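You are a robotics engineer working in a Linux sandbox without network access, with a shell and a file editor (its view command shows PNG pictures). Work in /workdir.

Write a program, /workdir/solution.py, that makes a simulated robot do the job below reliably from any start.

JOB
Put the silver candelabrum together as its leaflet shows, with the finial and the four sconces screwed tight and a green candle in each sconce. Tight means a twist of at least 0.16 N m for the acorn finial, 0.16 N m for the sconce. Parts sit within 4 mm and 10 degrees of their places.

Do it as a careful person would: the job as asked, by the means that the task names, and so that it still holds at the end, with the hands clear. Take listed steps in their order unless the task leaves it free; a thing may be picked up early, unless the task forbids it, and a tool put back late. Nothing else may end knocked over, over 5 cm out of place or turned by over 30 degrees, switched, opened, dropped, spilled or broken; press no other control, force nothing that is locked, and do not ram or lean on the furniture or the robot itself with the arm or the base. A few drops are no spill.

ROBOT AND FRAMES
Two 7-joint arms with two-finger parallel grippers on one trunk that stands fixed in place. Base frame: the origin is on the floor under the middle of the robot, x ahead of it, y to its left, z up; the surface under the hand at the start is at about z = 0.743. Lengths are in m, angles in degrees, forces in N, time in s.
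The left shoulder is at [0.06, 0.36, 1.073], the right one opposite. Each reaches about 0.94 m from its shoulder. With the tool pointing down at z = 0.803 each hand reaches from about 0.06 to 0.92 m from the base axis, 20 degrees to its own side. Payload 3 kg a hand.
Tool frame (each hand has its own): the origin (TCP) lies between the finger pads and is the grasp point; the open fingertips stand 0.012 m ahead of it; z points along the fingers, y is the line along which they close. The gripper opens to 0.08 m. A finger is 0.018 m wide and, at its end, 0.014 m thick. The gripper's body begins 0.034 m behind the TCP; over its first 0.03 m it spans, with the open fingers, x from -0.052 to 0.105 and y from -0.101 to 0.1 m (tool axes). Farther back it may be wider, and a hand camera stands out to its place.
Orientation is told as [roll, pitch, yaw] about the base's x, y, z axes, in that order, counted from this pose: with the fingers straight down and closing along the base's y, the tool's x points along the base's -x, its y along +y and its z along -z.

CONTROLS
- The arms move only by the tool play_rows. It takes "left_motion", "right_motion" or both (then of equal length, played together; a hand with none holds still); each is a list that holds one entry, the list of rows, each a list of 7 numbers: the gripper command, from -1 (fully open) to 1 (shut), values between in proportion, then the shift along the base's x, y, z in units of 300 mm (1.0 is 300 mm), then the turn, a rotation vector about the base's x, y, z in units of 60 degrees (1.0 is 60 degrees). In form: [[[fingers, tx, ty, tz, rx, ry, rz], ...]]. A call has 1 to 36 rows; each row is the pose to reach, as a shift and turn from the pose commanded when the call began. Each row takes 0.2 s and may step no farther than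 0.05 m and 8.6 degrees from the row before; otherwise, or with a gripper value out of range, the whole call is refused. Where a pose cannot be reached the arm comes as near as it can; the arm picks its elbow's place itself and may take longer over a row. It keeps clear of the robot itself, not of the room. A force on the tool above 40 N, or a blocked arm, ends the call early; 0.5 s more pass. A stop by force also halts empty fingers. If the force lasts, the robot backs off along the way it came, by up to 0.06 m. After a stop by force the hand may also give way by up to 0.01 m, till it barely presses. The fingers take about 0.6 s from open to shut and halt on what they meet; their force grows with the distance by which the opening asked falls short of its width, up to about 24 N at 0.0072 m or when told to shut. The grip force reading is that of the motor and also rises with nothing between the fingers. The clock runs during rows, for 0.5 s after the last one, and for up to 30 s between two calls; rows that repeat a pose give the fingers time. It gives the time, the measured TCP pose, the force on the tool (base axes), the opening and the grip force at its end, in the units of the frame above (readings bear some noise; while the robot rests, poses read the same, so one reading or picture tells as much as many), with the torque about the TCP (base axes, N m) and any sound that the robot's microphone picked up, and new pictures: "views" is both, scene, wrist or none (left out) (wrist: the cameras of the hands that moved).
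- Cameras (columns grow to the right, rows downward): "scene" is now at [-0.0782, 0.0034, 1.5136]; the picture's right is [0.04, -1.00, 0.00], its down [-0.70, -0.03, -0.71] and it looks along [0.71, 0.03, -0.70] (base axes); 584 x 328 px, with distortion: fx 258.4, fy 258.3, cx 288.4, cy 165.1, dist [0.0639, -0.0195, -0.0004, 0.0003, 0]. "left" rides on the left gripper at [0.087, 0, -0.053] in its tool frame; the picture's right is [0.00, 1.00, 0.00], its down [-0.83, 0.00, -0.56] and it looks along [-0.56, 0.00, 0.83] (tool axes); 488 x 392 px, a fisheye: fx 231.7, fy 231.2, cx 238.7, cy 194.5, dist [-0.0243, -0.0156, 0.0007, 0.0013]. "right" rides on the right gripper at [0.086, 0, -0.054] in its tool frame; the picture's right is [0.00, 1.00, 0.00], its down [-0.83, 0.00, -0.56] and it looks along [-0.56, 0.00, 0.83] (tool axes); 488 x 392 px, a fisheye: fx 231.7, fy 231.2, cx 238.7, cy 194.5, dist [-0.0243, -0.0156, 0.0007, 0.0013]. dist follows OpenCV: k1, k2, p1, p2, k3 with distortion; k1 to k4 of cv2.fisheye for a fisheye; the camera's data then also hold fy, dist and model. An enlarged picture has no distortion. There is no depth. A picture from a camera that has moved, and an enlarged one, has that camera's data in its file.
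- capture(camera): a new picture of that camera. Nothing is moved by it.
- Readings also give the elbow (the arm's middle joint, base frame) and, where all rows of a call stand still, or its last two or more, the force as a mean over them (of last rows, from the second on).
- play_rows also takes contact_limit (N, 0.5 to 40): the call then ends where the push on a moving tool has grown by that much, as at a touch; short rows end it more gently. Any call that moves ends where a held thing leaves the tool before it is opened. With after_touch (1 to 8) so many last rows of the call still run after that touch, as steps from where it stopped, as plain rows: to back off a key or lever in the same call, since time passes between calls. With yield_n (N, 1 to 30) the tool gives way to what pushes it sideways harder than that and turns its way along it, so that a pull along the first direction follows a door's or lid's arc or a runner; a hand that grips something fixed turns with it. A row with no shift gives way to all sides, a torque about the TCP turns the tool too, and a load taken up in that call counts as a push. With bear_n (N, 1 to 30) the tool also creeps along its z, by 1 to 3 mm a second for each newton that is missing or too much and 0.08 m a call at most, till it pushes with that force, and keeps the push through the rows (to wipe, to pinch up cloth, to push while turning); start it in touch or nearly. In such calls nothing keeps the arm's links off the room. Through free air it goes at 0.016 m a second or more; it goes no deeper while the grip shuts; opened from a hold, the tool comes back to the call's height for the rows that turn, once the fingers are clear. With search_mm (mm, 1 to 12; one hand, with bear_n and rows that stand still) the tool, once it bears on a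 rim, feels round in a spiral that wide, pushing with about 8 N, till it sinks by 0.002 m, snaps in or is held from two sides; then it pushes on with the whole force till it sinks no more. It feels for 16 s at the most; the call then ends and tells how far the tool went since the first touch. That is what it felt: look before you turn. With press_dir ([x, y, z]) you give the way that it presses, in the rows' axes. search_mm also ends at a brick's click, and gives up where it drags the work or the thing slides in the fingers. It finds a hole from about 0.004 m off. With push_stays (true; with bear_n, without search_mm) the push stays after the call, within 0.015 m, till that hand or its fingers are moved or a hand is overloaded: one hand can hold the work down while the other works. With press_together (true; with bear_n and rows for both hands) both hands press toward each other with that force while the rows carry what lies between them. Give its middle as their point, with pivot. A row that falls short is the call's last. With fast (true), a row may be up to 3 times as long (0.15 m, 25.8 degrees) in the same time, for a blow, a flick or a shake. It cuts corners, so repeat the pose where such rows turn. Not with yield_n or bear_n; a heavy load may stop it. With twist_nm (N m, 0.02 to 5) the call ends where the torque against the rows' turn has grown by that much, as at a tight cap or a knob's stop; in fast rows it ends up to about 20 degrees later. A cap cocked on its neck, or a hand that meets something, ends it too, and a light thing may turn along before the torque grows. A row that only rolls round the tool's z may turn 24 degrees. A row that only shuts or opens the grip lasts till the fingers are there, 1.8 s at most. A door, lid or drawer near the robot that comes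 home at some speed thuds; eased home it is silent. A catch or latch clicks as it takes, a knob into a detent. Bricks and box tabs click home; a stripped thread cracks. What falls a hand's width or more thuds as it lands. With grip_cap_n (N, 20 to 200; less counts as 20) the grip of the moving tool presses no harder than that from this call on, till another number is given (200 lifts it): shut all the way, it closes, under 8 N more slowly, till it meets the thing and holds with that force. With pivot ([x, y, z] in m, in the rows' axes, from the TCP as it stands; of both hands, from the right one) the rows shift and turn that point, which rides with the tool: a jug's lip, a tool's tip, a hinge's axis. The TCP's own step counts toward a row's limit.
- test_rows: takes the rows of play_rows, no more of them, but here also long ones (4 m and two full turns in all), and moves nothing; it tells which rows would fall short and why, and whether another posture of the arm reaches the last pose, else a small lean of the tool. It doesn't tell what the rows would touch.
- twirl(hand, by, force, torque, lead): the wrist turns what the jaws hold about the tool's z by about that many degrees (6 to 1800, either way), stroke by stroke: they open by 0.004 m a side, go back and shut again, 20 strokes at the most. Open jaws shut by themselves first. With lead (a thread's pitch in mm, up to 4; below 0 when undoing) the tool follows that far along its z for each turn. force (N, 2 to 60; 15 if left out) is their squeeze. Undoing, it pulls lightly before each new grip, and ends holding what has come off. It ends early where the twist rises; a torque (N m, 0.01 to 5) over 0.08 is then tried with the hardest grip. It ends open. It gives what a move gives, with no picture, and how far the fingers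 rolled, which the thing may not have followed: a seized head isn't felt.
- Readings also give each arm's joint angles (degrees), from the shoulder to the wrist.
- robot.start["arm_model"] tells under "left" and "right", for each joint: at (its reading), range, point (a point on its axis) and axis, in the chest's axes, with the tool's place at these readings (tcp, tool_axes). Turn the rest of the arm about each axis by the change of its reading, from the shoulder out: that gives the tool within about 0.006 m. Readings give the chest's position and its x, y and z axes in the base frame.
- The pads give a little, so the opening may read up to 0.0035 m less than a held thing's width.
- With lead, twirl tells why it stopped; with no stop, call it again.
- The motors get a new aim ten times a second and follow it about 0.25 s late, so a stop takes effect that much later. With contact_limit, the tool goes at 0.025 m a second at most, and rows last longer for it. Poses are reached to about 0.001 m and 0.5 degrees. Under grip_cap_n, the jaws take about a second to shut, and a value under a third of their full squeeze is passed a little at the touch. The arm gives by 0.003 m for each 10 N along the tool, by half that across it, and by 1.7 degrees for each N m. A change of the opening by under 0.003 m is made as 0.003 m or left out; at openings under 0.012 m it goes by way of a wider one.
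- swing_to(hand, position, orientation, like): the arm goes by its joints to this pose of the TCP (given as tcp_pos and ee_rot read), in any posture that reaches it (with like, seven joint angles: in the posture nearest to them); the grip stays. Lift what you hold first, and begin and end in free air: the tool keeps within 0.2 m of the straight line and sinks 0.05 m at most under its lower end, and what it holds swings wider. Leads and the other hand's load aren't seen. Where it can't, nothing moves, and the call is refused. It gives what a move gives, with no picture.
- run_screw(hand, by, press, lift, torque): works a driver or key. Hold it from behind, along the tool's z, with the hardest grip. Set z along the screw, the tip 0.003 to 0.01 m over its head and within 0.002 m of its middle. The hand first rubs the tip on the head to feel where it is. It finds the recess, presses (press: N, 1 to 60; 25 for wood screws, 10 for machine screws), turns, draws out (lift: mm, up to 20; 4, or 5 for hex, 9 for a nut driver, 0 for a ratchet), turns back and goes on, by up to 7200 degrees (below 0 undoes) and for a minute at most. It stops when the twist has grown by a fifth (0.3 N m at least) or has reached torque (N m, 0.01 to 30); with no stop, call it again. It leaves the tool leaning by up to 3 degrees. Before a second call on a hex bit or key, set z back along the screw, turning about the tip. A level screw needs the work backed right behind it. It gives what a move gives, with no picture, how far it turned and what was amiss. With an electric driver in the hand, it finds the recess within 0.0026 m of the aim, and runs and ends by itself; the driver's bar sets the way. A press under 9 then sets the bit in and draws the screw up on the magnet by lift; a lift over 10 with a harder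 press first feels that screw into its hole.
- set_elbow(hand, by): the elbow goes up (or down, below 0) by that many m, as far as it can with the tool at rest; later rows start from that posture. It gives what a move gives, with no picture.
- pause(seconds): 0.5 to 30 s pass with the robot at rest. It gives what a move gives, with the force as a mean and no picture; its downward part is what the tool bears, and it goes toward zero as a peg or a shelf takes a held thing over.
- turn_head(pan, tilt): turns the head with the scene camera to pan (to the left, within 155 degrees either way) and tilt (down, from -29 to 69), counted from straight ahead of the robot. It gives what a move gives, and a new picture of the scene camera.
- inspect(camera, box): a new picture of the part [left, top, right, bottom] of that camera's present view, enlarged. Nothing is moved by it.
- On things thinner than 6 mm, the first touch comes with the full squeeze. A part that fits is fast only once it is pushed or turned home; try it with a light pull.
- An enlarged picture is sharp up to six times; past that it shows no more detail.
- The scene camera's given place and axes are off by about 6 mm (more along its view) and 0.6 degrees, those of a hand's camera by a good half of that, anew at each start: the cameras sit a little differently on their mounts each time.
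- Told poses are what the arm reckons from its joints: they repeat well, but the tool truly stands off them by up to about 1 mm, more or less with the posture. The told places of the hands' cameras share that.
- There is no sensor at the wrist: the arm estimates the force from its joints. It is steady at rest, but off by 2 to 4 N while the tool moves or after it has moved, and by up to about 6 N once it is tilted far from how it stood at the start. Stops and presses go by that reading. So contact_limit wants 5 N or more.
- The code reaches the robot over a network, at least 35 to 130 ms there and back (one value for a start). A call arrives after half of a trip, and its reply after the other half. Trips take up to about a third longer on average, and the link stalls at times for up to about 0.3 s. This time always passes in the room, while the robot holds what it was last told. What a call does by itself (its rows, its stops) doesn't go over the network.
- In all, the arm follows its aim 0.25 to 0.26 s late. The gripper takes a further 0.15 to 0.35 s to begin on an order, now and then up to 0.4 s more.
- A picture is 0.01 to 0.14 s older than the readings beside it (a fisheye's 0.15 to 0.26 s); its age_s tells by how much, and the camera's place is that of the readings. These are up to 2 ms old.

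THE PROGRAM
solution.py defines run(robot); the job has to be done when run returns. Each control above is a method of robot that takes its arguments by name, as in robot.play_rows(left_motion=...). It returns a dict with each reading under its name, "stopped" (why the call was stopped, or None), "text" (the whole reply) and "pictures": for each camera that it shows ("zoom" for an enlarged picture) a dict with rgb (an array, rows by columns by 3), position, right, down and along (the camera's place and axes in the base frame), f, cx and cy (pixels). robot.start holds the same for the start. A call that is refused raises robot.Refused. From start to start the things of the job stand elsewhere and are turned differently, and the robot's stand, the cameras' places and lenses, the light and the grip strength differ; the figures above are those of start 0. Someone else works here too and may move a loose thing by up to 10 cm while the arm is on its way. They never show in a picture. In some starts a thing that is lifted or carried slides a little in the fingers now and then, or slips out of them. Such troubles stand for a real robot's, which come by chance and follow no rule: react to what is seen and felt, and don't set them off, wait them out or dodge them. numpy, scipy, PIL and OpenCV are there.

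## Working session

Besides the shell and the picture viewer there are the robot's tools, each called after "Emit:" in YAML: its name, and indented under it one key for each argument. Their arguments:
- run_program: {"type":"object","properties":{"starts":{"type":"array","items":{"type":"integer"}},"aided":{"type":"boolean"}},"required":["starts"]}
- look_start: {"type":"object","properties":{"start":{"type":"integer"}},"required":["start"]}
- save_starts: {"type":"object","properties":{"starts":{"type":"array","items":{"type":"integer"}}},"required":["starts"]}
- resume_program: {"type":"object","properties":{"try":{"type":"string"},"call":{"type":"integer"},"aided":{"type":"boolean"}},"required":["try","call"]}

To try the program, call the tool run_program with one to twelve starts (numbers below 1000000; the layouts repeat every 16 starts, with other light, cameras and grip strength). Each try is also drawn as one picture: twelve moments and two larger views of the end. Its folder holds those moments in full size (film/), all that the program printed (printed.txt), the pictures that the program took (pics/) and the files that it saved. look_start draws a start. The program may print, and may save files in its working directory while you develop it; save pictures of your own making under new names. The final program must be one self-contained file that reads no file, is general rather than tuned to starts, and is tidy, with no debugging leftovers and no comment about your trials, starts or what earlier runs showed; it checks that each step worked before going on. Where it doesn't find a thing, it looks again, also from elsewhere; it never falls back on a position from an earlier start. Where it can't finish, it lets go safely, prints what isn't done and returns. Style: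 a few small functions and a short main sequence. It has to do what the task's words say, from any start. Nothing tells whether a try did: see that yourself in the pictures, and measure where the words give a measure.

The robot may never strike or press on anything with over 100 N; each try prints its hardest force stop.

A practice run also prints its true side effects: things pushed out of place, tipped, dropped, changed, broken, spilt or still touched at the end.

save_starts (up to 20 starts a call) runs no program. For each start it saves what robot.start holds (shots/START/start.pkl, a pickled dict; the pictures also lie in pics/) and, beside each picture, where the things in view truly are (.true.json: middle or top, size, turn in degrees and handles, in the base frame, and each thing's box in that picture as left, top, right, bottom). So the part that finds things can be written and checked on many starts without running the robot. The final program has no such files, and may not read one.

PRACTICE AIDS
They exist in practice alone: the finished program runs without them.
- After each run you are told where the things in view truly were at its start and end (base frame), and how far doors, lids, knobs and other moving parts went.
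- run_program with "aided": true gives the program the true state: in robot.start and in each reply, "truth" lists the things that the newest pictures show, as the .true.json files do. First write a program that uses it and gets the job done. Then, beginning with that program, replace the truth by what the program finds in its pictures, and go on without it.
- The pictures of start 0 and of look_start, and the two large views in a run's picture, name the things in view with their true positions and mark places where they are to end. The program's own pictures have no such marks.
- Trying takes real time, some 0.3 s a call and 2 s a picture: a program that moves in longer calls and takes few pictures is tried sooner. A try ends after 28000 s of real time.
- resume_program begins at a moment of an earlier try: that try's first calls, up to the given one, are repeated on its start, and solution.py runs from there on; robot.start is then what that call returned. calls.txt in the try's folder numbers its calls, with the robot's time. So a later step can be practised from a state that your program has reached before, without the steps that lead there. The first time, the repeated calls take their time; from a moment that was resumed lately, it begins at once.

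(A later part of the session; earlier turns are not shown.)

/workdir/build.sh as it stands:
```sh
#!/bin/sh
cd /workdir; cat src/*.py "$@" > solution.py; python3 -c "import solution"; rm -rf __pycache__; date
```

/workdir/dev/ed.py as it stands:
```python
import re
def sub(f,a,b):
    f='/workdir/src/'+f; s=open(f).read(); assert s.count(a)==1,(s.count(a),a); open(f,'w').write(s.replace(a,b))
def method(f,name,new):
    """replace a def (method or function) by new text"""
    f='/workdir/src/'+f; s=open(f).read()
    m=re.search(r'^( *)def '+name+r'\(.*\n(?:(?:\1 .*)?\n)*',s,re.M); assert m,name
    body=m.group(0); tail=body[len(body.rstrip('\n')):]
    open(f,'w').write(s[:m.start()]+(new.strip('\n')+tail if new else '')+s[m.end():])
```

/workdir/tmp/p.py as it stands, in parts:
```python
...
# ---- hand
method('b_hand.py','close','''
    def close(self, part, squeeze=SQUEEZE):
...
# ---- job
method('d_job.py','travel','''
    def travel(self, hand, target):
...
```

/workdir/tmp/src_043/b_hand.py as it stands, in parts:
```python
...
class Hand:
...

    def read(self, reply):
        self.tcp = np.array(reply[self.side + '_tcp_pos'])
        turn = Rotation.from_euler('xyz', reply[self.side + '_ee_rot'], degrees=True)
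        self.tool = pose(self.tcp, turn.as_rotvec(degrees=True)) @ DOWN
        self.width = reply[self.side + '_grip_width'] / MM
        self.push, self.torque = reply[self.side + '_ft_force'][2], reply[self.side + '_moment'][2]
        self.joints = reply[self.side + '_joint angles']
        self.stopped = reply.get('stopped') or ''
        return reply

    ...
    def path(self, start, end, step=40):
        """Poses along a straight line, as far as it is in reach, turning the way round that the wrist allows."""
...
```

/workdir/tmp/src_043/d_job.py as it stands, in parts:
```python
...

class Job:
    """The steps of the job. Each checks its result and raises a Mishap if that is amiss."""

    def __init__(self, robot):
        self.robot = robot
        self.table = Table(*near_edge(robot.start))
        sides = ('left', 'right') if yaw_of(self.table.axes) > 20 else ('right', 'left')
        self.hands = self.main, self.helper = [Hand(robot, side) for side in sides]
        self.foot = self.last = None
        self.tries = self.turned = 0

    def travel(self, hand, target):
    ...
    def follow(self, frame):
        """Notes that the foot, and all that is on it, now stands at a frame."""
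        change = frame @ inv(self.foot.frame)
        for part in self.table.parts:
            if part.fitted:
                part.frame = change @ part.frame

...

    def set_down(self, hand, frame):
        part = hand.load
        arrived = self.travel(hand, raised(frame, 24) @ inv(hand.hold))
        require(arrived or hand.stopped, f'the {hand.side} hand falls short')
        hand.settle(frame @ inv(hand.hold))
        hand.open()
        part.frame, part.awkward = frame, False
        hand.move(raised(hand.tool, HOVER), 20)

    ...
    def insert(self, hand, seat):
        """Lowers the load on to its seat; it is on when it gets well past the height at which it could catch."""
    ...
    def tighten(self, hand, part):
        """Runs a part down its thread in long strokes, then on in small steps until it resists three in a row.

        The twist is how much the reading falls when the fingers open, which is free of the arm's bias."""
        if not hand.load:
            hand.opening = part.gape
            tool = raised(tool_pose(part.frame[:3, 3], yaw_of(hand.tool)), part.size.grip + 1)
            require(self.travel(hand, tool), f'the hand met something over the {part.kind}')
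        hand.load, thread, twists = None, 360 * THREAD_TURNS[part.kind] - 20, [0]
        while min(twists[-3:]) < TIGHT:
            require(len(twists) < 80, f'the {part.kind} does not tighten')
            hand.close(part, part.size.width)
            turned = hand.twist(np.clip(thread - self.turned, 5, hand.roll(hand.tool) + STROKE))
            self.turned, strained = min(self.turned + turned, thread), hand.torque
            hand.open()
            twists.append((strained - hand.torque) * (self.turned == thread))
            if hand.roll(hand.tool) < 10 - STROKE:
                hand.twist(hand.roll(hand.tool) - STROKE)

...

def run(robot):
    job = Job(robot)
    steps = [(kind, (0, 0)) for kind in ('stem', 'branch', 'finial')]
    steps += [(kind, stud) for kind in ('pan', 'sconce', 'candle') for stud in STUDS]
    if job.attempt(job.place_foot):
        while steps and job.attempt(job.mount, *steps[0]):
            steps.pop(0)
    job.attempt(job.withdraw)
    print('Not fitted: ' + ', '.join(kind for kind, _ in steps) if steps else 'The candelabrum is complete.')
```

Emit:
resume_program:
  try: "043_start373"
  call: 367
  aided: true

```text
start 373: the program ran to its end; ended at 1060 s after 329 calls; force stops 1, the hardest at 40 N; side effects: none; picture: runs/046_start373/film.png
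truly, at the start (base frame, m): candelabrum foot middle [0.478, 0.627, 0.803], turned -48.0 degrees; baluster stem middle [0.297, 0.584, 0.767], turned -39.0 degrees; four-armed branch middle [0.345, 0.767, 0.754], turned -35.0 degrees; drip pan middle [0.512, 0.392, 0.737], turned -55.0 degrees; green candle middle [0.583, 0.327, 0.787], turned -38.0 degrees; drip pan middle [0.408, 0.505, 0.737], turned -9.0 degrees; green candle middle [0.62, 0.374, 0.787], turned -38.0 degrees; drip pan middle [0.521, 0.501, 0.737], turned -43.0 degrees; green candle middle [0.657, 0.421, 0.787], turned -38.0 degrees; drip pan middle [0.61, 0.567, 0.737], turned -76.0 degrees; green candle middle [0.694, 0.469, 0.787], turned -38.0 degrees; acorn finial middle [0.3, 0.658, 0.751], turned -40.0 degrees; sconce middle [0.411, 0.399, 0.751], turned -9.0 degrees; sconce middle [0.575, 0.438, 0.751], turned -49.0 degrees; sconce middle [0.647, 0.505, 0.751], turned -39.0 degrees; sconce middle [0.719, 0.556, 0.751], turned -42.0 degrees
truly, at the end (base frame, m): candelabrum foot middle [0.502, 0.682, 0.803], turned -67.0 degrees; baluster stem middle [0.502, 0.681, 0.797], turned -38.0 degrees; four-armed branch middle [0.502, 0.682, 0.854], turned -61.0 degrees; drip pan middle [0.421, 0.706, 0.873], turned -33.0 degrees; green candle middle [0.616, 0.352, 0.787], turned -33.0 degrees; drip pan middle [0.584, 0.658, 0.873], turned 67.0 degrees; green candle middle [0.65, 0.402, 0.787], turned -36.0 degrees; drip pan middle [0.479, 0.6, 0.873], turned -8.0 degrees; green candle middle [0.69, 0.453, 0.788], turned -35.0 degrees; drip pan middle [0.525, 0.763, 0.873], turned -69.0 degrees; green candle middle [0.717, 0.501, 0.787], turned -35.0 degrees; acorn finial middle [0.502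, 0.682, 0.881], turned -60.0 degrees; sconce middle [0.526, 0.763, 0.889], turned 37.0 degrees; sconce middle [0.576, 0.439, 0.751], turned -20.0 degrees; sconce middle [0.647, 0.506, 0.751], turned -41.0 degrees; sconce middle [0.719, 0.556, 0.751], turned -42.0 degrees
finial 0.18@0/24.3 0.17@4/24.3 0.12@8/24.3 0.11@12/24.3 0.05@16/24.3 0.02@20/24.3 -0.02@24/24.3 0.03@28/24.3 -0.04@32/24.3 0.03@36/24.3 0.02@40/24.3 0.00@44/24.3 0.07@48/24.3 -0.01@52/24.3
sconce 0.30@2/30.0 0.11@6/30.0 0.14@10/30.0 0.25@13/30.0 0.05@18/30.0 0.02@22/30.0 -0.16@25/30.0 -0.02@29/30.0 0.01@34/30.0 -0.02@37/30.0 0.00@41/30.0 0.10@45/30.0 -0.01@49/30.2 0.02@53/30.2
sconce 0.04@4/30.2 -0.02@7/30.2 0.21@11/30.2 -0.15@15/30.2 -0.07@19/30.2 0.02@23/30.2 -0.02@22/30.2 0.00@22/30.2 -0.01@22/30.0 0.02@22/30.0 0.01@22/30.0 0.00@22/30.0 -0.01@22/30.0 -0.01@22/30.0
sconce 0.18@0/28.3 0.02@-1/28.3 0.02@0/28.3 0.00@-1/28.3 -0.07@-1/28.3 0.04@-1/28.3 -0.08@-1/28.3 -0.02@-1/28.3 -0.03@-1/28.3 0.08@-1/28.3 0.03@-1/28.3 -0.04@-2/28.3 0.01@-2/28.3 0.06@-2/28.3
sconce 0.00@0/0.0 0.01@0/0.0 -0.02@0/0.0 -0.01@0/0.0 0.02@0/0.0 -0.03@0/0.0 -0.01@0/0.0 0.01@0/0.0 0.02@0/0.0 -0.02@0/0.0 -0.01@0/0.0 0.00@0/0.0 -0.03@0/0.0 -0.02@0/0.0
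```

```bash
cd /workdir && ./build.sh; for r in runs/043_*; do grep -h " stud " $r/trace.txt | head -1 | cut -c1-90; done; grep -n -B8 -A8 "40 N\|above" runs/043_start306/trace.txt | cut -c1-250 | head -50
```

```text
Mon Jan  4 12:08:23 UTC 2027
[251 508s]   #29 stud 0.83 d [-0.5 -0.5  0. ] 0.0 
[270 532s]   #29 stud 0.80 d [ 0.8 -1.1  0. ] 0.0 
[266 530s]   #29 stud 0.83 d [ 0.8 -1.   0. ] 0.0 
[236 474s]   #28 stud 0.84 d [ 0. -1.  0.] 0.0 
[343 715s]   #42 stud 0.86 d [-0.4 -0.4  0. ] 0.0 
[240 486s]   #28 stud 0.85 d [-0.3  0.1  0. ] 0.0 
[359 623s]   #28 stud 0.86 d [ 0.3 -1.4  0. ] 0.0 
[245 498s]   #28 stud 0.85 d [-0.1  0.   0. ] 0.0 
[234 470s]   #28 stud 0.70 d [-0.5  0.1  0. ] 0.0 
[211 424s]   #28 stud 0.87 d [-0.5 -0.3  0. ] 0.0 
6-[38 85s] SPOT [ 0.653 -0.459  0.75 ]
7-[50 110s]   #14 foot 0.50 d [0.7 0.5 0. ] 0.0 err [0.6 0.2 1.6] tilt 0
8-[56 124s]   #15 stem 0.86 d [ 7.2  1.  -5.1] 0.0 err [ 7.4  1.5 -4. ] tilt 0
9-[56 124s] PICK left stem [0.636 0.208 0.794] y-0 t0
10-[62 134s] SPOT [0.597 0.157 0.75 ]
11-[77 163s]   #16 stem 0.79 d [-0.4  0.1  0. ] 0.0 err [ 0.2 -0.3  1.1] tilt 0
12-[77 163s] PICK right stem [0.596 0.157 0.794] y-1 t0
13-[87 182s]   #17 rod 0.62 d [-0.  -0.2  0. ] 29.5 err [ 0.5 -0.   1.6] tilt 0
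14:[99 210s]   STOP play_rows stopped in row 3 (right hand): the force on the tool passed its limit at 40 N (the readings are from after the stop); the commanded pose is now the measured one [-0.9, -1.3, -0.3] [-1.3, 0.3, 2.5]
15-[99 210s] INSERT stem [-24.4   3.7  10.4] [-1.3, 0.3, 2.5] w 36.0
16-[106 219s]   #18 stem 0.72 d [-0.5 -0.4  0.4] 0.0 err [0.  0.6 1.5] tilt 0
17-[106 219s] SEATED stem True 0.72
18-[112 231s]   #19 branch 0.78 d [ 6.3  1.5 -5.9] 0.4 err [ 8.   1.9 -4.8] tilt 0
19-[112 231s] PICK left branch [0.814 0.285 0.778] y-6 t0
20-[118 242s] SPOT [0.692 0.095 0.75 ]
21-[131 266s]   SHORT left [0.693 0.095 0.866] [ -3.1   0.7 -14.3] [-0.   0.5  0. ] [25.6, 39.1, -3.3, 94.9, 2.8, 46.6, 12.0]
22-[137 280s]   #20 branch 0.77 d [-0.9  0.3  0. ] 0.2 err [-0.3  0.4  1.1] tilt 0
--
141-[825 1595s] INSERT candle [-0.5  0.1  0.1] [-0.3, 1.0, -1.4] w 19.8
142-[830 1600s]   #75 candle 0.65 d [ 0.1 -1.  -2. ] 0.0 err [ 0.8  0.3 -0.9] tilt 0
143-[830 1600s] SEATED candle True 0.65
144-[834 1607s]   #76 candle 0.75 d [0.5 0.1 0. ] 0.0 err [-0.6 -0.5  1.1] tilt 0
145-[834 1607s] PICK right candle [0.611 0.121 0.826] y-0 t0
146-[843 1624s]   #77 sconce 0.76 d [-0.8  0.3  0. ] 0.0 err [0.6 0.1 1.1] tilt 0
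147-[847 1635s]   STOP play_rows stopped in row 13 (right hand): the force on the tool changed by as much as was asked; the commanded pose now lies on the row's line, as far along as the tool got [-1.0, -0.7, -1.1] [0.9, 0.7, -1.0]
148-[847 1635s]   SHORT right [ 0.608 -0.387  0.98 ] [ 0.2 -0.1 24.9] [ 0.1 -0.1 -0.1] [8.8, 4.6, -11.8, 123.1, 1.1, 52.5, 0.5]
149:[849 1654s]   SEARCH ['the right tool went since the first touch: [0.0006, -0.0013, -0.0035]', 'stops so far: 1, the hardest at 40 N']
150-[849 1654s] MISHAP the candle does not go on
151-[849 1654s] INSERT candle [ 1.  -0.7 21.1] [1.3, 5.2, 5.7] w 18.2
152-[850 1655s] SPOT [ 0.635 -0.096  0.75 ]
153-[858 1675s]   STOP play_rows stopped in row 5 (right hand): the force on the tool changed by as much as was asked; the commanded pose now lies on the row's line, as far along as the tool got [0.4, -0.2, -0.3] [0.7, 1.0, -0.7]
154-[858 1675s]   SHORT right [ 0.635 -0.096  0.826] [ 0.4 -0.5 21.9] [ 0.1 -0.1 -0.2] [21.9, 31.9, 2.8, 108.4, -2.3, 40.0, 2.0]
155-[871 1694s] SURVEY 0.7501 [0.749] 16 ca[ 0.633 -0.095]
156-[873 1702s]   #82 candle 0.09 d [ 2.9 -1.   2. ] 0.0 err [-112.8   24.9    3. ] tilt 0
157-[875 1705s]   #83 candle 0.20 d [ 2.5 -1.9  2. ] 0.0 err [-113.2   24.1    3.1] tilt 0
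158-[875 1705s] SEATED candle False 0.09 0.20
159-[879 1710s]   #84 candle 0.74 d [-1.1 -0.2  0. ] 0.0 err [-0.8 -0.6  1.1] tilt 0
160-[879 1710s] PICK right candle [ 0.632 -0.096  0.826] y20 t0
161-[888 1729s]   #85 sconce 0.77 d [-1.4  0.4  0. ] 0.0 err [0.9 0.4 1.1] tilt 0
162-[892 1740s]   STOP play_rows stopped in row 16 (right hand): the force on the tool changed by as much as was asked; the commanded pose now lies on the row's line, as far along as the tool got [-1.4, -0.3, -0.7] [0.1, 0.6, -0.4]
163-[892 1740s]   SHORT right [ 0.607 -0.387  0.98 ] [-0.7  0.5 17.4] [0.1 0.1 0.1] [8.0, 4.9, -10.9, 124.0, 1.4, 51.2, 8.4]
164:[894 1759s]   SEARCH ['the right tool went since the first touch: [-0.006, 0.0088, -0.0005]', 'stops so far: 1, the hardest at 40 N']
165-[894 1759s] INSERT candle [-5.5  8.4 -0.8] [4.1, -4.3, 5.6] w 19.5
166-[899 1765s]   #86 candle 0.66 d [ 2.6 -1.  -2. ] 0.0 err [ 1.1  0.7 -0.9] tilt 0
167-[899 1765s] SEATED candle True 0.66
```

```bash
cd /workdir && python3 - <<'E'
import sys; sys.path.insert(0,'dev'); sys.dont_write_bytecode=True
from ed import *
sub('d_job.py','''

class Job:
    """The steps''','''

def is_tight(twists):
    """Whether three steps in a row met the twist asked for; unless one met it twice over, three more must follow."""
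    last, earlier = twists[-3:], twists[-6:][:3]
    return min(earlier) >= TIGHT or min(last) >= TIGHT and max(last) >= 2 * TIGHT


class Job:
    """The steps''')
sub('d_job.py','while min(twists[-3:]) < TIGHT:','while not is_tight(twists):')
sub('d_job.py','then on in small steps until it resists three in a row.','then on in small steps until it is tight.')
sub('d_job.py','''    def set_down(self, hand, frame):
''','''    def set_down(self, hand, frame):
        """Puts the load on the table in a given pose, lets go and rises."""
''')
sub('d_job.py','''def run(robot):
''','''def run(robot):
    """Does the leaflet's steps in their order, and tells what is left undone."""
''')
sub('b_hand.py','''    def read(self, reply):
''','''    def read(self, reply):
        """Takes this hand's readings from a reply."""
''')
E
cat src/*.py | awk 'length>120'; ./build.sh dev/hooks.py
```

```text
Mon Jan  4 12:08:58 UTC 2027
```

Emit:
run_program:
  starts: [400,401,402,403,404,405,406,407,420,421,422,415]
  aided: true

```text
start 400: the program ran to its end; ended at 1668 s after 865 calls; force stops 0; side effects: none; picture: runs/047_start400/film.png
truly, at the start (base frame, m): candelabrum foot middle [0.712, 0.133, 0.816], turned -82.0 degrees; baluster stem middle [0.649, 0.259, 0.781], turned -79.0 degrees; four-armed branch middle [0.778, 0.331, 0.768], turned -103.0 degrees; drip pan middle [0.63, 0.018, 0.751], turned -75.0 degrees; green candle middle [0.597, -0.184, 0.801], turned -86.0 degrees; drip pan middle [0.705, 0.007, 0.751], turned -101.0 degrees; green candle middle [0.657, -0.18, 0.801], turned -86.0 degrees; drip pan middle [0.776, 0.0, 0.751], turned -82.0 degrees; green candle middle [0.717, -0.176, 0.801], turned -86.0 degrees; drip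 pan middle [0.868, 0.027, 0.751], turned -94.0 degrees; green candle middle [0.777, -0.172, 0.801], turned -86.0 degrees; acorn finial middle [0.627, 0.372, 0.765], turned -104.0 degrees; sconce middle [0.565, 0.003, 0.765], turned -106.0 degrees; sconce middle [0.725, -0.109, 0.765], turned -74.0 degrees; sconce middle [0.776, -0.072, 0.765], turned -53.0 degrees; sconce middle [0.866, -0.075, 0.765], turned -72.0 degrees
truly, at the end (base frame, m): candelabrum foot middle [0.677, -0.461, 0.816], turned -157.0 degrees; baluster stem middle [0.677, -0.46, 0.811], turned -122.0 degrees; four-armed branch middle [0.678, -0.461, 0.868], turned -157.0 degrees; drip pan middle [0.756, -0.492, 0.886], turned -76.0 degrees; green candle middle [0.599, -0.429, 0.949], turned -109.0 degrees; drip pan middle [0.71, -0.381, 0.886], turned -78.0 degrees; green candle middle [0.646, -0.539, 0.949], turned -117.0 degrees; drip pan middle [0.646, -0.539, 0.886], turned -75.0 degrees; green candle middle [0.756, -0.492, 0.949], turned 63.0 degrees; drip pan middle [0.599, -0.429, 0.887], turned -72.0 degrees; green candle middle [0.709, -0.382, 0.949], turned -101.0 degrees; acorn finial middle [0.677, -0.461, 0.895], turned 155.0 degrees; sconce middle [0.709, -0.382, 0.902], turned -162.0 degrees; sconce middle [0.599, -0.429, 0.902], turned 160.0 degrees; sconce middle [0.756, -0.492, 0.902], turned -150.0 degrees; sconce middle [0.646, -0.54, 0.902], turned -132.0 degrees
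Setback: the foot does not stand where it was put
Setback: the pan has slipped
Setback: the pan has slipped
The candelabrum is complete.

start 401: the program ran to its end; ended at 1397 s after 731 calls; force stops 0; side effects: none; picture: runs/047_start401/film.png
truly, at the start (base frame, m): candelabrum foot middle [0.702, 0.118, 0.816], turned -90.0 degrees; baluster stem middle [0.602, 0.221, 0.781], turned -75.0 degrees; four-armed branch middle [0.775, 0.286, 0.768], turned -91.0 degrees; drip pan middle [0.564, 0.035, 0.751], turned -100.0 degrees; green candle middle [0.655, -0.178, 0.801], turned -84.0 degrees; drip pan middle [0.68, -0.009, 0.751], turned -95.0 degrees; green candle middle [0.715, -0.172, 0.801], turned -84.0 degrees; drip pan middle [0.765, -0.005, 0.751], turned -76.0 degrees; green candle middle [0.775, -0.166, 0.801], turned -84.0 degrees; drip pan middle [0.849, 0.082, 0.751], turned -122.0 degrees; green candle middle [0.834, -0.159, 0.801], turned -84.0 degrees; acorn finial middle [0.572, 0.322, 0.765], turned -93.0 degrees; sconce middle [0.6, -0.106, 0.765], turned -77.0 degrees; sconce middle [0.697, -0.086, 0.765], turned -96.0 degrees; sconce middle [0.752, -0.081, 0.765], turned -48.0 degrees; sconce middle [0.867, -0.085, 0.765], turned -76.0 degrees
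truly, at the end (base frame, m): candelabrum foot middle [0.67, -0.465, 0.816], turned -166.0 degrees; baluster stem middle [0.669, -0.464, 0.811], turned -135.0 degrees; four-armed branch middle [0.67, -0.464, 0.868], turned -166.0 degrees; drip pan middle [0.743, -0.508, 0.887], turned -160.0 degrees; green candle middle [0.714, -0.392, 0.95], turned -101.0 degrees; drip pan middle [0.627, -0.536, 0.887], turned 143.0 degrees; green candle middle [0.598, -0.42, 0.95], turned -109.0 degrees; drip pan middle [0.598, -0.421, 0.887], turned 178.0 degrees; green candle middle [0.626, -0.537, 0.95], turned -117.0 degrees; drip pan middle [0.714, -0.393, 0.887], turned 148.0 degrees; green candle middle [0.743, -0.509, 0.95], turned -79.0 degrees; acorn finial middle [0.67, -0.465, 0.895], turned 167.0 degrees; sconce middle [0.742, -0.508, 0.903], turned -96.0 degrees; sconce middle [0.597, -0.42, 0.903], turned -53.0 degrees; sconce middle [0.626, -0.537, 0.903], turned -32.0 degrees; sconce middle [0.714, -0.392, 0.903], turned -86.0 degrees
The candelabrum is complete.

start 402: the program ran to its end; ended at 1490 s after 783 calls; force stops 0; side effects: none; picture: runs/047_start402/film.png
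truly, at the start (base frame, m): candelabrum foot middle [0.759, 0.094, 0.802], turned -75.0 degrees; baluster stem middle [0.636, 0.208, 0.767], turned -94.0 degrees; four-armed branch middle [0.813, 0.285, 0.754], turned -102.0 degrees; drip pan middle [0.654, -0.04, 0.737], turned -88.0 degrees; green candle middle [0.625, -0.182, 0.787], turned -94.0 degrees; drip pan middle [0.611, 0.092, 0.737], turned -124.0 degrees; green candle middle [0.685, -0.186, 0.787], turned -94.0 degrees; drip pan middle [0.729, -0.043, 0.737], turned -91.0 degrees; green candle middle [0.745, -0.19, 0.787], turned -94.0 degrees; drip pan middle [0.831, -0.029, 0.737], turned -120.0 degrees; green candle middle [0.804, -0.194, 0.787], turned -94.0 degrees; acorn finial middle [0.589, 0.296, 0.751], turned -114.0 degrees; sconce middle [0.605, -0.099, 0.751], turned -108.0 degrees; sconce middle [0.651, 0.02, 0.751], turned -111.0 degrees; sconce middle [0.733, -0.112, 0.751], turned -108.0 degrees; sconce middle [0.923, -0.138, 0.751], turned -120.0 degrees
truly, at the end (base frame, m): candelabrum foot middle [0.647, -0.47, 0.802], turned -111.0 degrees; baluster stem middle [0.646, -0.47, 0.797], turned 137.0 degrees; four-armed branch middle [0.647, -0.469, 0.854], turned -112.0 degrees; drip pan middle [0.569, -0.502, 0.873], turned 161.0 degrees; green candle middle [0.68, -0.548, 0.935], turned -40.0 degrees; drip pan middle [0.725, -0.437, 0.872], turned -116.0 degrees; green candle middle [0.613, -0.391, 0.935], turned -122.0 degrees; drip pan middle [0.681, -0.547, 0.872], turned -61.0 degrees; green candle middle [0.569, -0.503, 0.935], turned -154.0 degrees; drip pan middle [0.614, -0.392, 0.873], turned -173.0 degrees; green candle middle [0.725, -0.436, 0.935], turned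 -115.0 degrees; acorn finial middle [0.647, -0.47, 0.881], turned 124.0 degrees; sconce middle [0.68, -0.547, 0.888], turned -105.0 degrees; sconce middle [0.725, -0.436, 0.888], turned -165.0 degrees; sconce middle [0.569, -0.503, 0.888], turned -69.0 degrees; sconce middle [0.613, -0.391, 0.888], turned -124.0 degrees
The candelabrum is complete.

start 403: the program ran to its end; ended at 1478 s after 786 calls; force stops 0; side effects: none; picture: runs/047_start403/film.png
truly, at the start (base frame, m): candelabrum foot middle [0.764, 0.022, 0.806], turned -86.0 degrees; baluster stem middle [0.662, 0.17, 0.771], turned -93.0 degrees; four-armed branch middle [0.846, 0.205, 0.758], turned -85.0 degrees; drip pan middle [0.633, -0.084, 0.741], turned -96.0 degrees; green candle middle [0.638, -0.24, 0.791], turned -97.0 degrees; drip pan middle [0.705, -0.1, 0.741], turned -94.0 degrees; green candle middle [0.698, -0.247, 0.791], turned -97.0 degrees; drip pan middle [0.784, -0.097, 0.741], turned -122.0 degrees; green candle middle [0.757, -0.255, 0.791], turned -97.0 degrees; drip pan middle [0.877, -0.082, 0.741], turned -106.0 degrees; green candle middle [0.817, -0.263, 0.791], turned -97.0 degrees; acorn finial middle [0.678, 0.274, 0.755], turned -108.0 degrees; sconce middle [0.558, -0.115, 0.755], turned -73.0 degrees; sconce middle [0.66, -0.159, 0.755], turned -68.0 degrees; sconce middle [0.772, -0.178, 0.755], turned -89.0 degrees; sconce middle [0.874, -0.183, 0.755], turned -94.0 degrees
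truly, at the end (base frame, m): candelabrum foot middle [0.604, -0.529, 0.806], turned -135.0 degrees; baluster stem middle [0.605, -0.529, 0.801], turned -162.0 degrees; four-armed branch middle [0.604, -0.53, 0.858], turned -135.0 degrees; drip pan middle [0.605, -0.614, 0.876], turned -105.0 degrees; green candle middle [0.604, -0.444, 0.939], turned -119.0 degrees; drip pan middle [0.52, -0.529, 0.876], turned 170.0 degrees; green candle middle [0.519, -0.529, 0.939], turned -126.0 degrees; drip pan middle [0.69, -0.53, 0.877], turned -85.0 degrees; green candle middle [0.604, -0.614, 0.939], turned -134.0 degrees; drip pan middle [0.604, -0.446, 0.876], turned -114.0 degrees; green candle middle [0.689, -0.53, 0.939], turned -136.0 degrees; acorn finial middle [0.604, -0.529, 0.885], turned 147.0 degrees; sconce middle [0.689, -0.53, 0.892], turned -120.0 degrees; sconce middle [0.604, -0.615, 0.892], turned -43.0 degrees; sconce middle [0.52, -0.53, 0.892], turned -39.0 degrees; sconce middle [0.605, -0.445, 0.892], turned 173.0 degrees
Setback: the branch has slipped
The candelabrum is complete.

start 404: the program ran to its end; ended at 1363 s after 709 calls; force stops 0; side effects: none; picture: runs/047_start404/film.png
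truly, at the start (base frame, m): candelabrum foot middle [0.729, -0.003, 0.809], turned -107.0 degrees; baluster stem middle [0.653, 0.151, 0.774], turned -119.0 degrees; four-armed branch middle [0.829, 0.211, 0.761], turned -117.0 degrees; drip pan middle [0.598, 0.013, 0.744], turned -109.0 degrees; green candle middle [0.574, -0.258, 0.794], turned -103.0 degrees; drip pan middle [0.709, -0.119, 0.744], turned -91.0 degrees; green candle middle [0.633, -0.271, 0.794], turned -103.0 degrees; drip pan middle [0.784, -0.129, 0.744], turned -96.0 degrees; green candle middle [0.691, -0.284, 0.794], turned -103.0 degrees; drip pan middle [0.872, -0.02, 0.744], turned -123.0 degrees; green candle middle [0.75, -0.298, 0.794], turned -103.0 degrees; acorn finial middle [0.665, 0.234, 0.758], turned -77.0 degrees; sconce middle [0.594, -0.181, 0.758], turned -80.0 degrees; sconce middle [0.672, -0.176, 0.758], turned -109.0 degrees; sconce middle [0.797, -0.2, 0.758], turned -78.0 degrees; sconce middle [0.856, -0.209, 0.758], turned -77.0 degrees
truly, at the end (base frame, m): candelabrum foot middle [0.607, -0.555, 0.809], turned -150.0 degrees; baluster stem middle [0.607, -0.554, 0.804], turned -178.0 degrees; four-armed branch middle [0.607, -0.555, 0.861], turned 120.0 degrees; drip pan middle [0.69, -0.576, 0.88], turned -168.0 degrees; green candle middle [0.63, -0.473, 0.943], turned -123.0 degrees; drip pan middle [0.586, -0.636, 0.88], turned -143.0 degrees; green candle middle [0.526, -0.533, 0.943], turned -124.0 degrees; drip pan middle [0.526, -0.532, 0.88], turned 168.0 degrees; green candle middle [0.586, -0.637, 0.943], turned -142.0 degrees; drip pan middle [0.629, -0.474, 0.88], turned -161.0 degrees; green candle middle [0.69, -0.577, 0.943], turned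 -132.0 degrees; acorn finial middle [0.607, -0.555, 0.888], turned -166.0 degrees; sconce middle [0.586, -0.637, 0.896], turned -62.0 degrees; sconce middle [0.525, -0.533, 0.896], turned -69.0 degrees; sconce middle [0.69, -0.576, 0.896], turned -125.0 degrees; sconce middle [0.629, -0.473, 0.896], turned -120.0 degrees
The candelabrum is complete.

start 405: the program ran to its end; ended at 1558 s after 814 calls; force stops 0; side effects: none; picture: runs/047_start405/film.png
truly, at the start (base frame, m): candelabrum foot middle [0.781, 0.106, 0.811], turned -93.0 degrees; baluster stem middle [0.623, 0.203, 0.776], turned -84.0 degrees; four-armed branch middle [0.786, 0.299, 0.763], turned -80.0 degrees; drip pan middle [0.639, -0.085, 0.746], turned -100.0 degrees; green candle middle [0.643, -0.182, 0.796], turned -83.0 degrees; drip pan middle [0.646, 0.068, 0.746], turned -54.0 degrees; green candle middle [0.703, -0.174, 0.796], turned -83.0 degrees; drip pan middle [0.722, -0.014, 0.746], turned -88.0 degrees; green candle middle [0.762, -0.166, 0.796], turned -83.0 degrees; drip pan middle [0.832, -0.031, 0.746], turned -121.0 degrees; green candle middle [0.822, -0.159, 0.796], turned -83.0 degrees; acorn finial middle [0.677, 0.253, 0.76], turned -85.0 degrees; sconce middle [0.573, -0.009, 0.76], turned -54.0 degrees; sconce middle [0.717, -0.096, 0.76], turned -94.0 degrees; sconce middle [0.814, -0.1, 0.76], turned -84.0 degrees; sconce middle [0.902, -0.115, 0.76], turned -87.0 degrees
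truly, at the end (base frame, m): candelabrum foot middle [0.673, -0.408, 0.811], turned -149.0 degrees; baluster stem middle [0.674, -0.408, 0.806], turned -176.0 degrees; four-armed branch middle [0.673, -0.408, 0.863], turned -150.0 degrees; drip pan middle [0.592, -0.385, 0.882], turned -77.0 degrees; green candle middle [0.756, -0.43, 0.945], turned -61.0 degrees; drip pan middle [0.755, -0.429, 0.882], turned -55.0 degrees; green candle middle [0.652, -0.49, 0.945], turned -115.0 degrees; drip pan middle [0.652, -0.489, 0.882], turned -50.0 degrees; green candle middle [0.592, -0.386, 0.945], turned -135.0 degrees; drip pan middle [0.696, -0.326, 0.882], turned -159.0 degrees; green candle middle [0.696, -0.327, 0.945], turned -99.0 degrees; acorn finial middle [0.673, -0.408, 0.89], turned -167.0 degrees; sconce middle [0.755, -0.43, 0.898], turned -137.0 degrees; sconce middle [0.651, -0.49, 0.898], turned -55.0 degrees; sconce middle [0.592, -0.386, 0.898], turned -127.0 degrees; sconce middle [0.696, -0.326, 0.898], turned -81.0 degrees
Setback: the rod is not seen where it is expected
The candelabrum is complete.

start 406: the program ran to its end; ended at 1672 s after 876 calls; force stops 0; side effects: none; picture: runs/047_start406/film.png
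truly, at the start (base frame, m): candelabrum foot middle [0.734, 0.031, 0.813], turned -78.0 degrees; baluster stem middle [0.702, 0.193, 0.778], turned -98.0 degrees; four-armed branch middle [0.836, 0.225, 0.765], turned -80.0 degrees; drip pan middle [0.643, -0.099, 0.748], turned -66.0 degrees; green candle middle [0.645, -0.228, 0.798], turned -96.0 degrees; drip pan middle [0.716, -0.102, 0.748], turned -92.0 degrees; green candle middle [0.705, -0.235, 0.798], turned -96.0 degrees; drip pan middle [0.787, -0.102, 0.748], turned -84.0 degrees; green candle middle [0.764, -0.242, 0.798], turned -96.0 degrees; drip pan middle [0.873, -0.033, 0.748], turned -77.0 degrees; green candle middle [0.824, -0.249, 0.798], turned -96.0 degrees; acorn finial middle [0.647, 0.272, 0.762], turned -84.0 degrees; sconce middle [0.57, -0.102, 0.762], turned -75.0 degrees; sconce middle [0.685, -0.168, 0.762], turned -85.0 degrees; sconce middle [0.809, -0.168, 0.762], turned -95.0 degrees; sconce middle [0.92, -0.193, 0.762], turned -82.0 degrees
truly, at the end (base frame, m): candelabrum foot middle [0.613, -0.506, 0.813], turned -103.0 degrees; baluster stem middle [0.613, -0.505, 0.808], turned 174.0 degrees; four-armed branch middle [0.613, -0.505, 0.865], turned -104.0 degrees; drip pan middle [0.686, -0.461, 0.884], turned -57.0 degrees; green candle middle [0.658, -0.577, 0.947], turned -132.0 degrees; drip pan middle [0.658, -0.577, 0.884], turned -145.0 degrees; green candle middle [0.569, -0.433, 0.947], turned -109.0 degrees; drip pan middle [0.542, -0.549, 0.884], turned 174.0 degrees; green candle middle [0.541, -0.55, 0.947], turned -110.0 degrees; drip pan middle [0.569, -0.432, 0.884], turned -69.0 degrees; green candle middle [0.686, -0.461, 0.947], turned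 -109.0 degrees; acorn finial middle [0.613, -0.506, 0.892], turned 176.0 degrees; sconce middle [0.686, -0.461, 0.9], turned 142.0 degrees; sconce middle [0.541, -0.55, 0.9], turned -44.0 degrees; sconce middle [0.658, -0.578, 0.9], turned -42.0 degrees; sconce middle [0.569, -0.433, 0.9], turned -68.0 degrees
Setback: the pan has slipped
Setback: the fingers missed the pan
The candelabrum is complete.

start 407: the program ran to its end; ended at 1320 s after 689 calls; force stops 0; side effects: none; picture: runs/047_start407/film.png
truly, at the start (base frame, m): candelabrum foot middle [0.774, 0.027, 0.805], turned -107.0 degrees; baluster stem middle [0.634, 0.063, 0.769], turned -59.0 degrees; four-armed branch middle [0.832, 0.248, 0.756], turned -97.0 degrees; drip pan middle [0.627, -0.077, 0.739], turned -97.0 degrees; green candle middle [0.603, -0.226, 0.789], turned -96.0 degrees; drip pan middle [0.698, -0.081, 0.739], turned -93.0 degrees; green candle middle [0.663, -0.232, 0.789], turned -96.0 degrees; drip pan middle [0.789, -0.097, 0.739], turned -94.0 degrees; green candle middle [0.722, -0.239, 0.789], turned -96.0 degrees; drip pan middle [0.865, -0.101, 0.739], turned -102.0 degrees; green candle middle [0.782, -0.245, 0.789], turned -96.0 degrees; acorn finial middle [0.726, 0.139, 0.753], turned -124.0 degrees; sconce middle [0.558, -0.069, 0.753], turned -125.0 degrees; sconce middle [0.586, -0.136, 0.753], turned -89.0 degrees; sconce middle [0.704, -0.14, 0.753], turned -76.0 degrees; sconce middle [0.823, -0.166, 0.753], turned -84.0 degrees
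truly, at the end (base frame, m): candelabrum foot middle [0.607, -0.521, 0.805], turned -153.0 degrees; baluster stem middle [0.606, -0.522, 0.799], turned -138.0 degrees; four-armed branch middle [0.607, -0.522, 0.856], turned 116.0 degrees; drip pan middle [0.58, -0.602, 0.875], turned -146.0 degrees; green candle middle [0.635, -0.441, 0.938], turned -121.0 degrees; drip pan middle [0.528, -0.495, 0.875], turned 158.0 degrees; green candle middle [0.527, -0.495, 0.938], turned -129.0 degrees; drip pan middle [0.687, -0.55, 0.875], turned -99.0 degrees; green candle middle [0.58, -0.602, 0.938], turned -130.0 degrees; drip pan middle [0.634, -0.443, 0.875], turned -153.0 degrees; green candle middle [0.687, -0.55, 0.938], turned -123.0 degrees; acorn finial middle [0.607, -0.521, 0.883], turned 149.0 degrees; sconce middle [0.58, -0.602, 0.891], turned 171.0 degrees; sconce middle [0.687, -0.549, 0.891], turned 168.0 degrees; sconce middle [0.527, -0.494, 0.891], turned -29.0 degrees; sconce middle [0.635, -0.442, 0.891], turned -120.0 degrees
The candelabrum is complete.

start 420: the program ran to its end; ended at 1397 s after 756 calls; force stops 1, the hardest at 40 N; side effects: none; picture: runs/047_start420/film.png
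truly, at the start (base frame, m): candelabrum foot middle [0.729, -0.003, 0.814], turned -107.0 degrees; baluster stem middle [0.653, 0.151, 0.778], turned -119.0 degrees; four-armed branch middle [0.829, 0.211, 0.765], turned -117.0 degrees; drip pan middle [0.598, 0.013, 0.748], turned -109.0 degrees; green candle middle [0.574, -0.258, 0.798], turned -103.0 degrees; drip pan middle [0.709, -0.119, 0.748], turned -91.0 degrees; green candle middle [0.633, -0.271, 0.798], turned -103.0 degrees; drip pan middle [0.784, -0.129, 0.748], turned -96.0 degrees; green candle middle [0.691, -0.284, 0.798], turned -103.0 degrees; drip pan middle [0.872, -0.02, 0.748], turned -123.0 degrees; green candle middle [0.75, -0.298, 0.798], turned -103.0 degrees; acorn finial middle [0.665, 0.234, 0.762], turned -77.0 degrees; sconce middle [0.594, -0.181, 0.762], turned -80.0 degrees; sconce middle [0.672, -0.176, 0.762], turned -109.0 degrees; sconce middle [0.797, -0.2, 0.762], turned -78.0 degrees; sconce middle [0.856, -0.209, 0.762], turned -77.0 degrees
truly, at the end (base frame, m): candelabrum foot middle [0.613, -0.539, 0.814], turned -176.0 degrees; baluster stem middle [0.613, -0.539, 0.808], turned 171.0 degrees; four-armed branch middle [0.613, -0.539, 0.865], turned -177.0 degrees; drip pan middle [0.676, -0.595, 0.884], turned -174.0 degrees; green candle middle [0.67, -0.475, 0.947], turned -121.0 degrees; drip pan middle [0.558, -0.601, 0.884], turned -147.0 degrees; green candle middle [0.55, -0.482, 0.947], turned -121.0 degrees; drip pan middle [0.55, -0.482, 0.884], turned 170.0 degrees; green candle middle [0.557, -0.602, 0.947], turned -137.0 degrees; drip pan middle [0.669, -0.476, 0.884], turned -166.0 degrees; green candle middle [0.677, -0.595, 0.947],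 turned -129.0 degrees; acorn finial middle [0.613, -0.539, 0.892], turned -180.0 degrees; sconce middle [0.557, -0.602, 0.9], turned -61.0 degrees; sconce middle [0.55, -0.482, 0.9], turned -68.0 degrees; sconce middle [0.677, -0.595, 0.9], turned -130.0 degrees; sconce middle [0.67, -0.475, 0.9], turned -111.0 degrees
The candelabrum is complete.

start 421: the program ran to its end; ended at 1537 s after 851 calls; force stops 0; side effects: none; picture: runs/047_start421/film.png
truly, at the start (base frame, m): candelabrum foot middle [0.781, 0.106, 0.808], turned -93.0 degrees; baluster stem middle [0.623, 0.203, 0.773], turned -84.0 degrees; four-armed branch middle [0.786, 0.299, 0.76], turned -80.0 degrees; drip pan middle [0.639, -0.085, 0.743], turned -100.0 degrees; green candle middle [0.643, -0.182, 0.793], turned -83.0 degrees; drip pan middle [0.646, 0.068, 0.743], turned -54.0 degrees; green candle middle [0.703, -0.174, 0.793], turned -83.0 degrees; drip pan middle [0.722, -0.014, 0.743], turned -88.0 degrees; green candle middle [0.762, -0.166, 0.793], turned -83.0 degrees; drip pan middle [0.832, -0.031, 0.743], turned -121.0 degrees; green candle middle [0.822, -0.159, 0.793], turned -83.0 degrees; acorn finial middle [0.677, 0.253, 0.757], turned -85.0 degrees; sconce middle [0.573, -0.009, 0.757], turned -54.0 degrees; sconce middle [0.717, -0.096, 0.757], turned -94.0 degrees; sconce middle [0.814, -0.1, 0.757], turned -84.0 degrees; sconce middle [0.902, -0.115, 0.757], turned -87.0 degrees
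truly, at the end (base frame, m): candelabrum foot middle [0.657, -0.452, 0.808], turned -137.0 degrees; baluster stem middle [0.658, -0.452, 0.803], turned -129.0 degrees; four-armed branch middle [0.658, -0.452, 0.86], turned 133.0 degrees; drip pan middle [0.573, -0.449, 0.879], turned -88.0 degrees; green candle middle [0.743, -0.454, 0.942], turned -138.0 degrees; drip pan middle [0.742, -0.454, 0.879], turned -70.0 degrees; green candle middle [0.573, -0.45, 0.942], turned -63.0 degrees; drip pan middle [0.656, -0.536, 0.879], turned -51.0 degrees; green candle middle [0.656, -0.536, 0.942], turned -43.0 degrees; drip pan middle [0.66, -0.368, 0.879], turned -159.0 degrees; green candle middle [0.66, -0.367, 0.942], turned -101.0 degrees; acorn finial middle [0.657, -0.452, 0.887], turned -157.0 degrees; sconce middle [0.742, -0.454, 0.895], turned -133.0 degrees; sconce middle [0.655, -0.537, 0.895], turned -145.0 degrees; sconce middle [0.573, -0.449, 0.895], turned 179.0 degrees; sconce middle [0.66, -0.367, 0.895], turned -105.0 degrees
The candelabrum is complete.

start 422: the program ran to its end; ended at 1395 s after 735 calls; force stops 0; side effects: none; picture: runs/047_start422/film.png
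truly, at the start (base frame, m): candelabrum foot middle [0.734, 0.031, 0.816], turned -78.0 degrees; baluster stem middle [0.702, 0.193, 0.781], turned -98.0 degrees; four-armed branch middle [0.836, 0.225, 0.768], turned -80.0 degrees; drip pan middle [0.643, -0.099, 0.751], turned -66.0 degrees; green candle middle [0.645, -0.228, 0.801], turned -96.0 degrees; drip pan middle [0.716, -0.102, 0.751], turned -92.0 degrees; green candle middle [0.705, -0.235, 0.801], turned -96.0 degrees; drip pan middle [0.787, -0.102, 0.751], turned -84.0 degrees; green candle middle [0.765, -0.242, 0.801], turned -96.0 degrees; drip pan middle [0.873, -0.033, 0.751], turned -77.0 degrees; green candle middle [0.824, -0.249, 0.801], turned -96.0 degrees; acorn finial middle [0.647, 0.272, 0.765], turned -84.0 degrees; sconce middle [0.57, -0.102, 0.765], turned -75.0 degrees; sconce middle [0.685, -0.168, 0.765], turned -85.0 degrees; sconce middle [0.809, -0.168, 0.765], turned -95.0 degrees; sconce middle [0.92, -0.193, 0.765], turned -82.0 degrees
truly, at the end (base frame, m): candelabrum foot middle [0.617, -0.515, 0.816], turned -121.0 degrees; baluster stem middle [0.616, -0.515, 0.811], turned -173.0 degrees; four-armed branch middle [0.617, -0.515, 0.868], turned -121.0 degrees; drip pan middle [0.699, -0.495, 0.887], turned -60.0 degrees; green candle middle [0.535, -0.536, 0.95], turned -126.0 degrees; drip pan middle [0.638, -0.596, 0.887], turned -136.0 degrees; green candle middle [0.596, -0.432, 0.95], turned -118.0 degrees; drip pan middle [0.534, -0.536, 0.887], turned 171.0 degrees; green candle middle [0.638, -0.597, 0.95], turned -127.0 degrees; drip pan middle [0.596, -0.433, 0.887], turned 177.0 degrees; green candle middle [0.699, -0.494, 0.95], turned -119.0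 degrees; acorn finial middle [0.617, -0.515, 0.895], turned -170.0 degrees; sconce middle [0.699, -0.494, 0.903], turned -141.0 degrees; sconce middle [0.534, -0.536, 0.903], turned -43.0 degrees; sconce middle [0.637, -0.597, 0.903], turned -43.0 degrees; sconce middle [0.596, -0.432, 0.903], turned -98.0 degrees
The candelabrum is complete.

start 415: the program ran to its end; ended at 1862 s after 971 calls; force stops 0; side effects: none; picture: runs/047_start415/film.png
truly, at the start (base frame, m): candelabrum foot middle [0.761, 0.177, 0.807], turned -102.0 degrees; baluster stem middle [0.616, 0.161, 0.771], turned -63.0 degrees; four-armed branch middle [0.783, 0.367, 0.758], turned -66.0 degrees; drip pan middle [0.632, 0.065, 0.741], turned -67.0 degrees; green candle middle [0.631, -0.145, 0.791], turned -85.0 degrees; drip pan middle [0.71, 0.051, 0.741], turned -87.0 degrees; green candle middle [0.691, -0.14, 0.791], turned -85.0 degrees; drip pan middle [0.781, 0.023, 0.741], turned -90.0 degrees; green candle middle [0.75, -0.134, 0.791], turned -85.0 degrees; drip pan middle [0.858, -0.012, 0.741], turned -89.0 degrees; green candle middle [0.81, -0.129, 0.791], turned -85.0 degrees; acorn finial middle [0.534, 0.329, 0.755], turned -79.0 degrees; sconce middle [0.653, -0.047, 0.755], turned -75.0 degrees; sconce middle [0.7, -0.057, 0.755], turned -83.0 degrees; sconce middle [0.786, -0.046, 0.755], turned -105.0 degrees; sconce middle [0.876, -0.077, 0.755], turned -59.0 degrees
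truly, at the end (base frame, m): candelabrum foot middle [0.678, -0.401, 0.807], turned -153.0 degrees; baluster stem middle [0.678, -0.401, 0.801], turned -113.0 degrees; four-armed branch middle [0.678, -0.402, 0.858], turned -63.0 degrees; drip pan middle [0.758, -0.429, 0.877], turned -3.0 degrees; green candle middle [0.652, -0.482, 0.94], turned -117.0 degrees; drip pan middle [0.652, -0.482, 0.877], turned 138.0 degrees; green candle middle [0.759, -0.429, 0.94], turned 168.0 degrees; drip pan middle [0.598, -0.375, 0.877], turned -155.0 degrees; green candle middle [0.598, -0.375, 0.94], turned -66.0 degrees; drip pan middle [0.705, -0.322, 0.877], turned 79.0 degrees; green candle middle [0.705, -0.321, 0.94], turned -102.0 degrees; acorn finial middle [0.678, -0.401, 0.885], turned -164.0 degrees; sconce middle [0.651, -0.482, 0.893], turned -57.0 degrees; sconce middle [0.598, -0.375, 0.893], turned -33.0 degrees; sconce middle [0.759, -0.429, 0.893], turned -177.0 degrees; sconce middle [0.705, -0.321, 0.893], turned -97.0 degrees
Setback: the foot has slipped
Setback: the branch has slipped
Setback: the finial does not go on
The candelabrum is complete.
```

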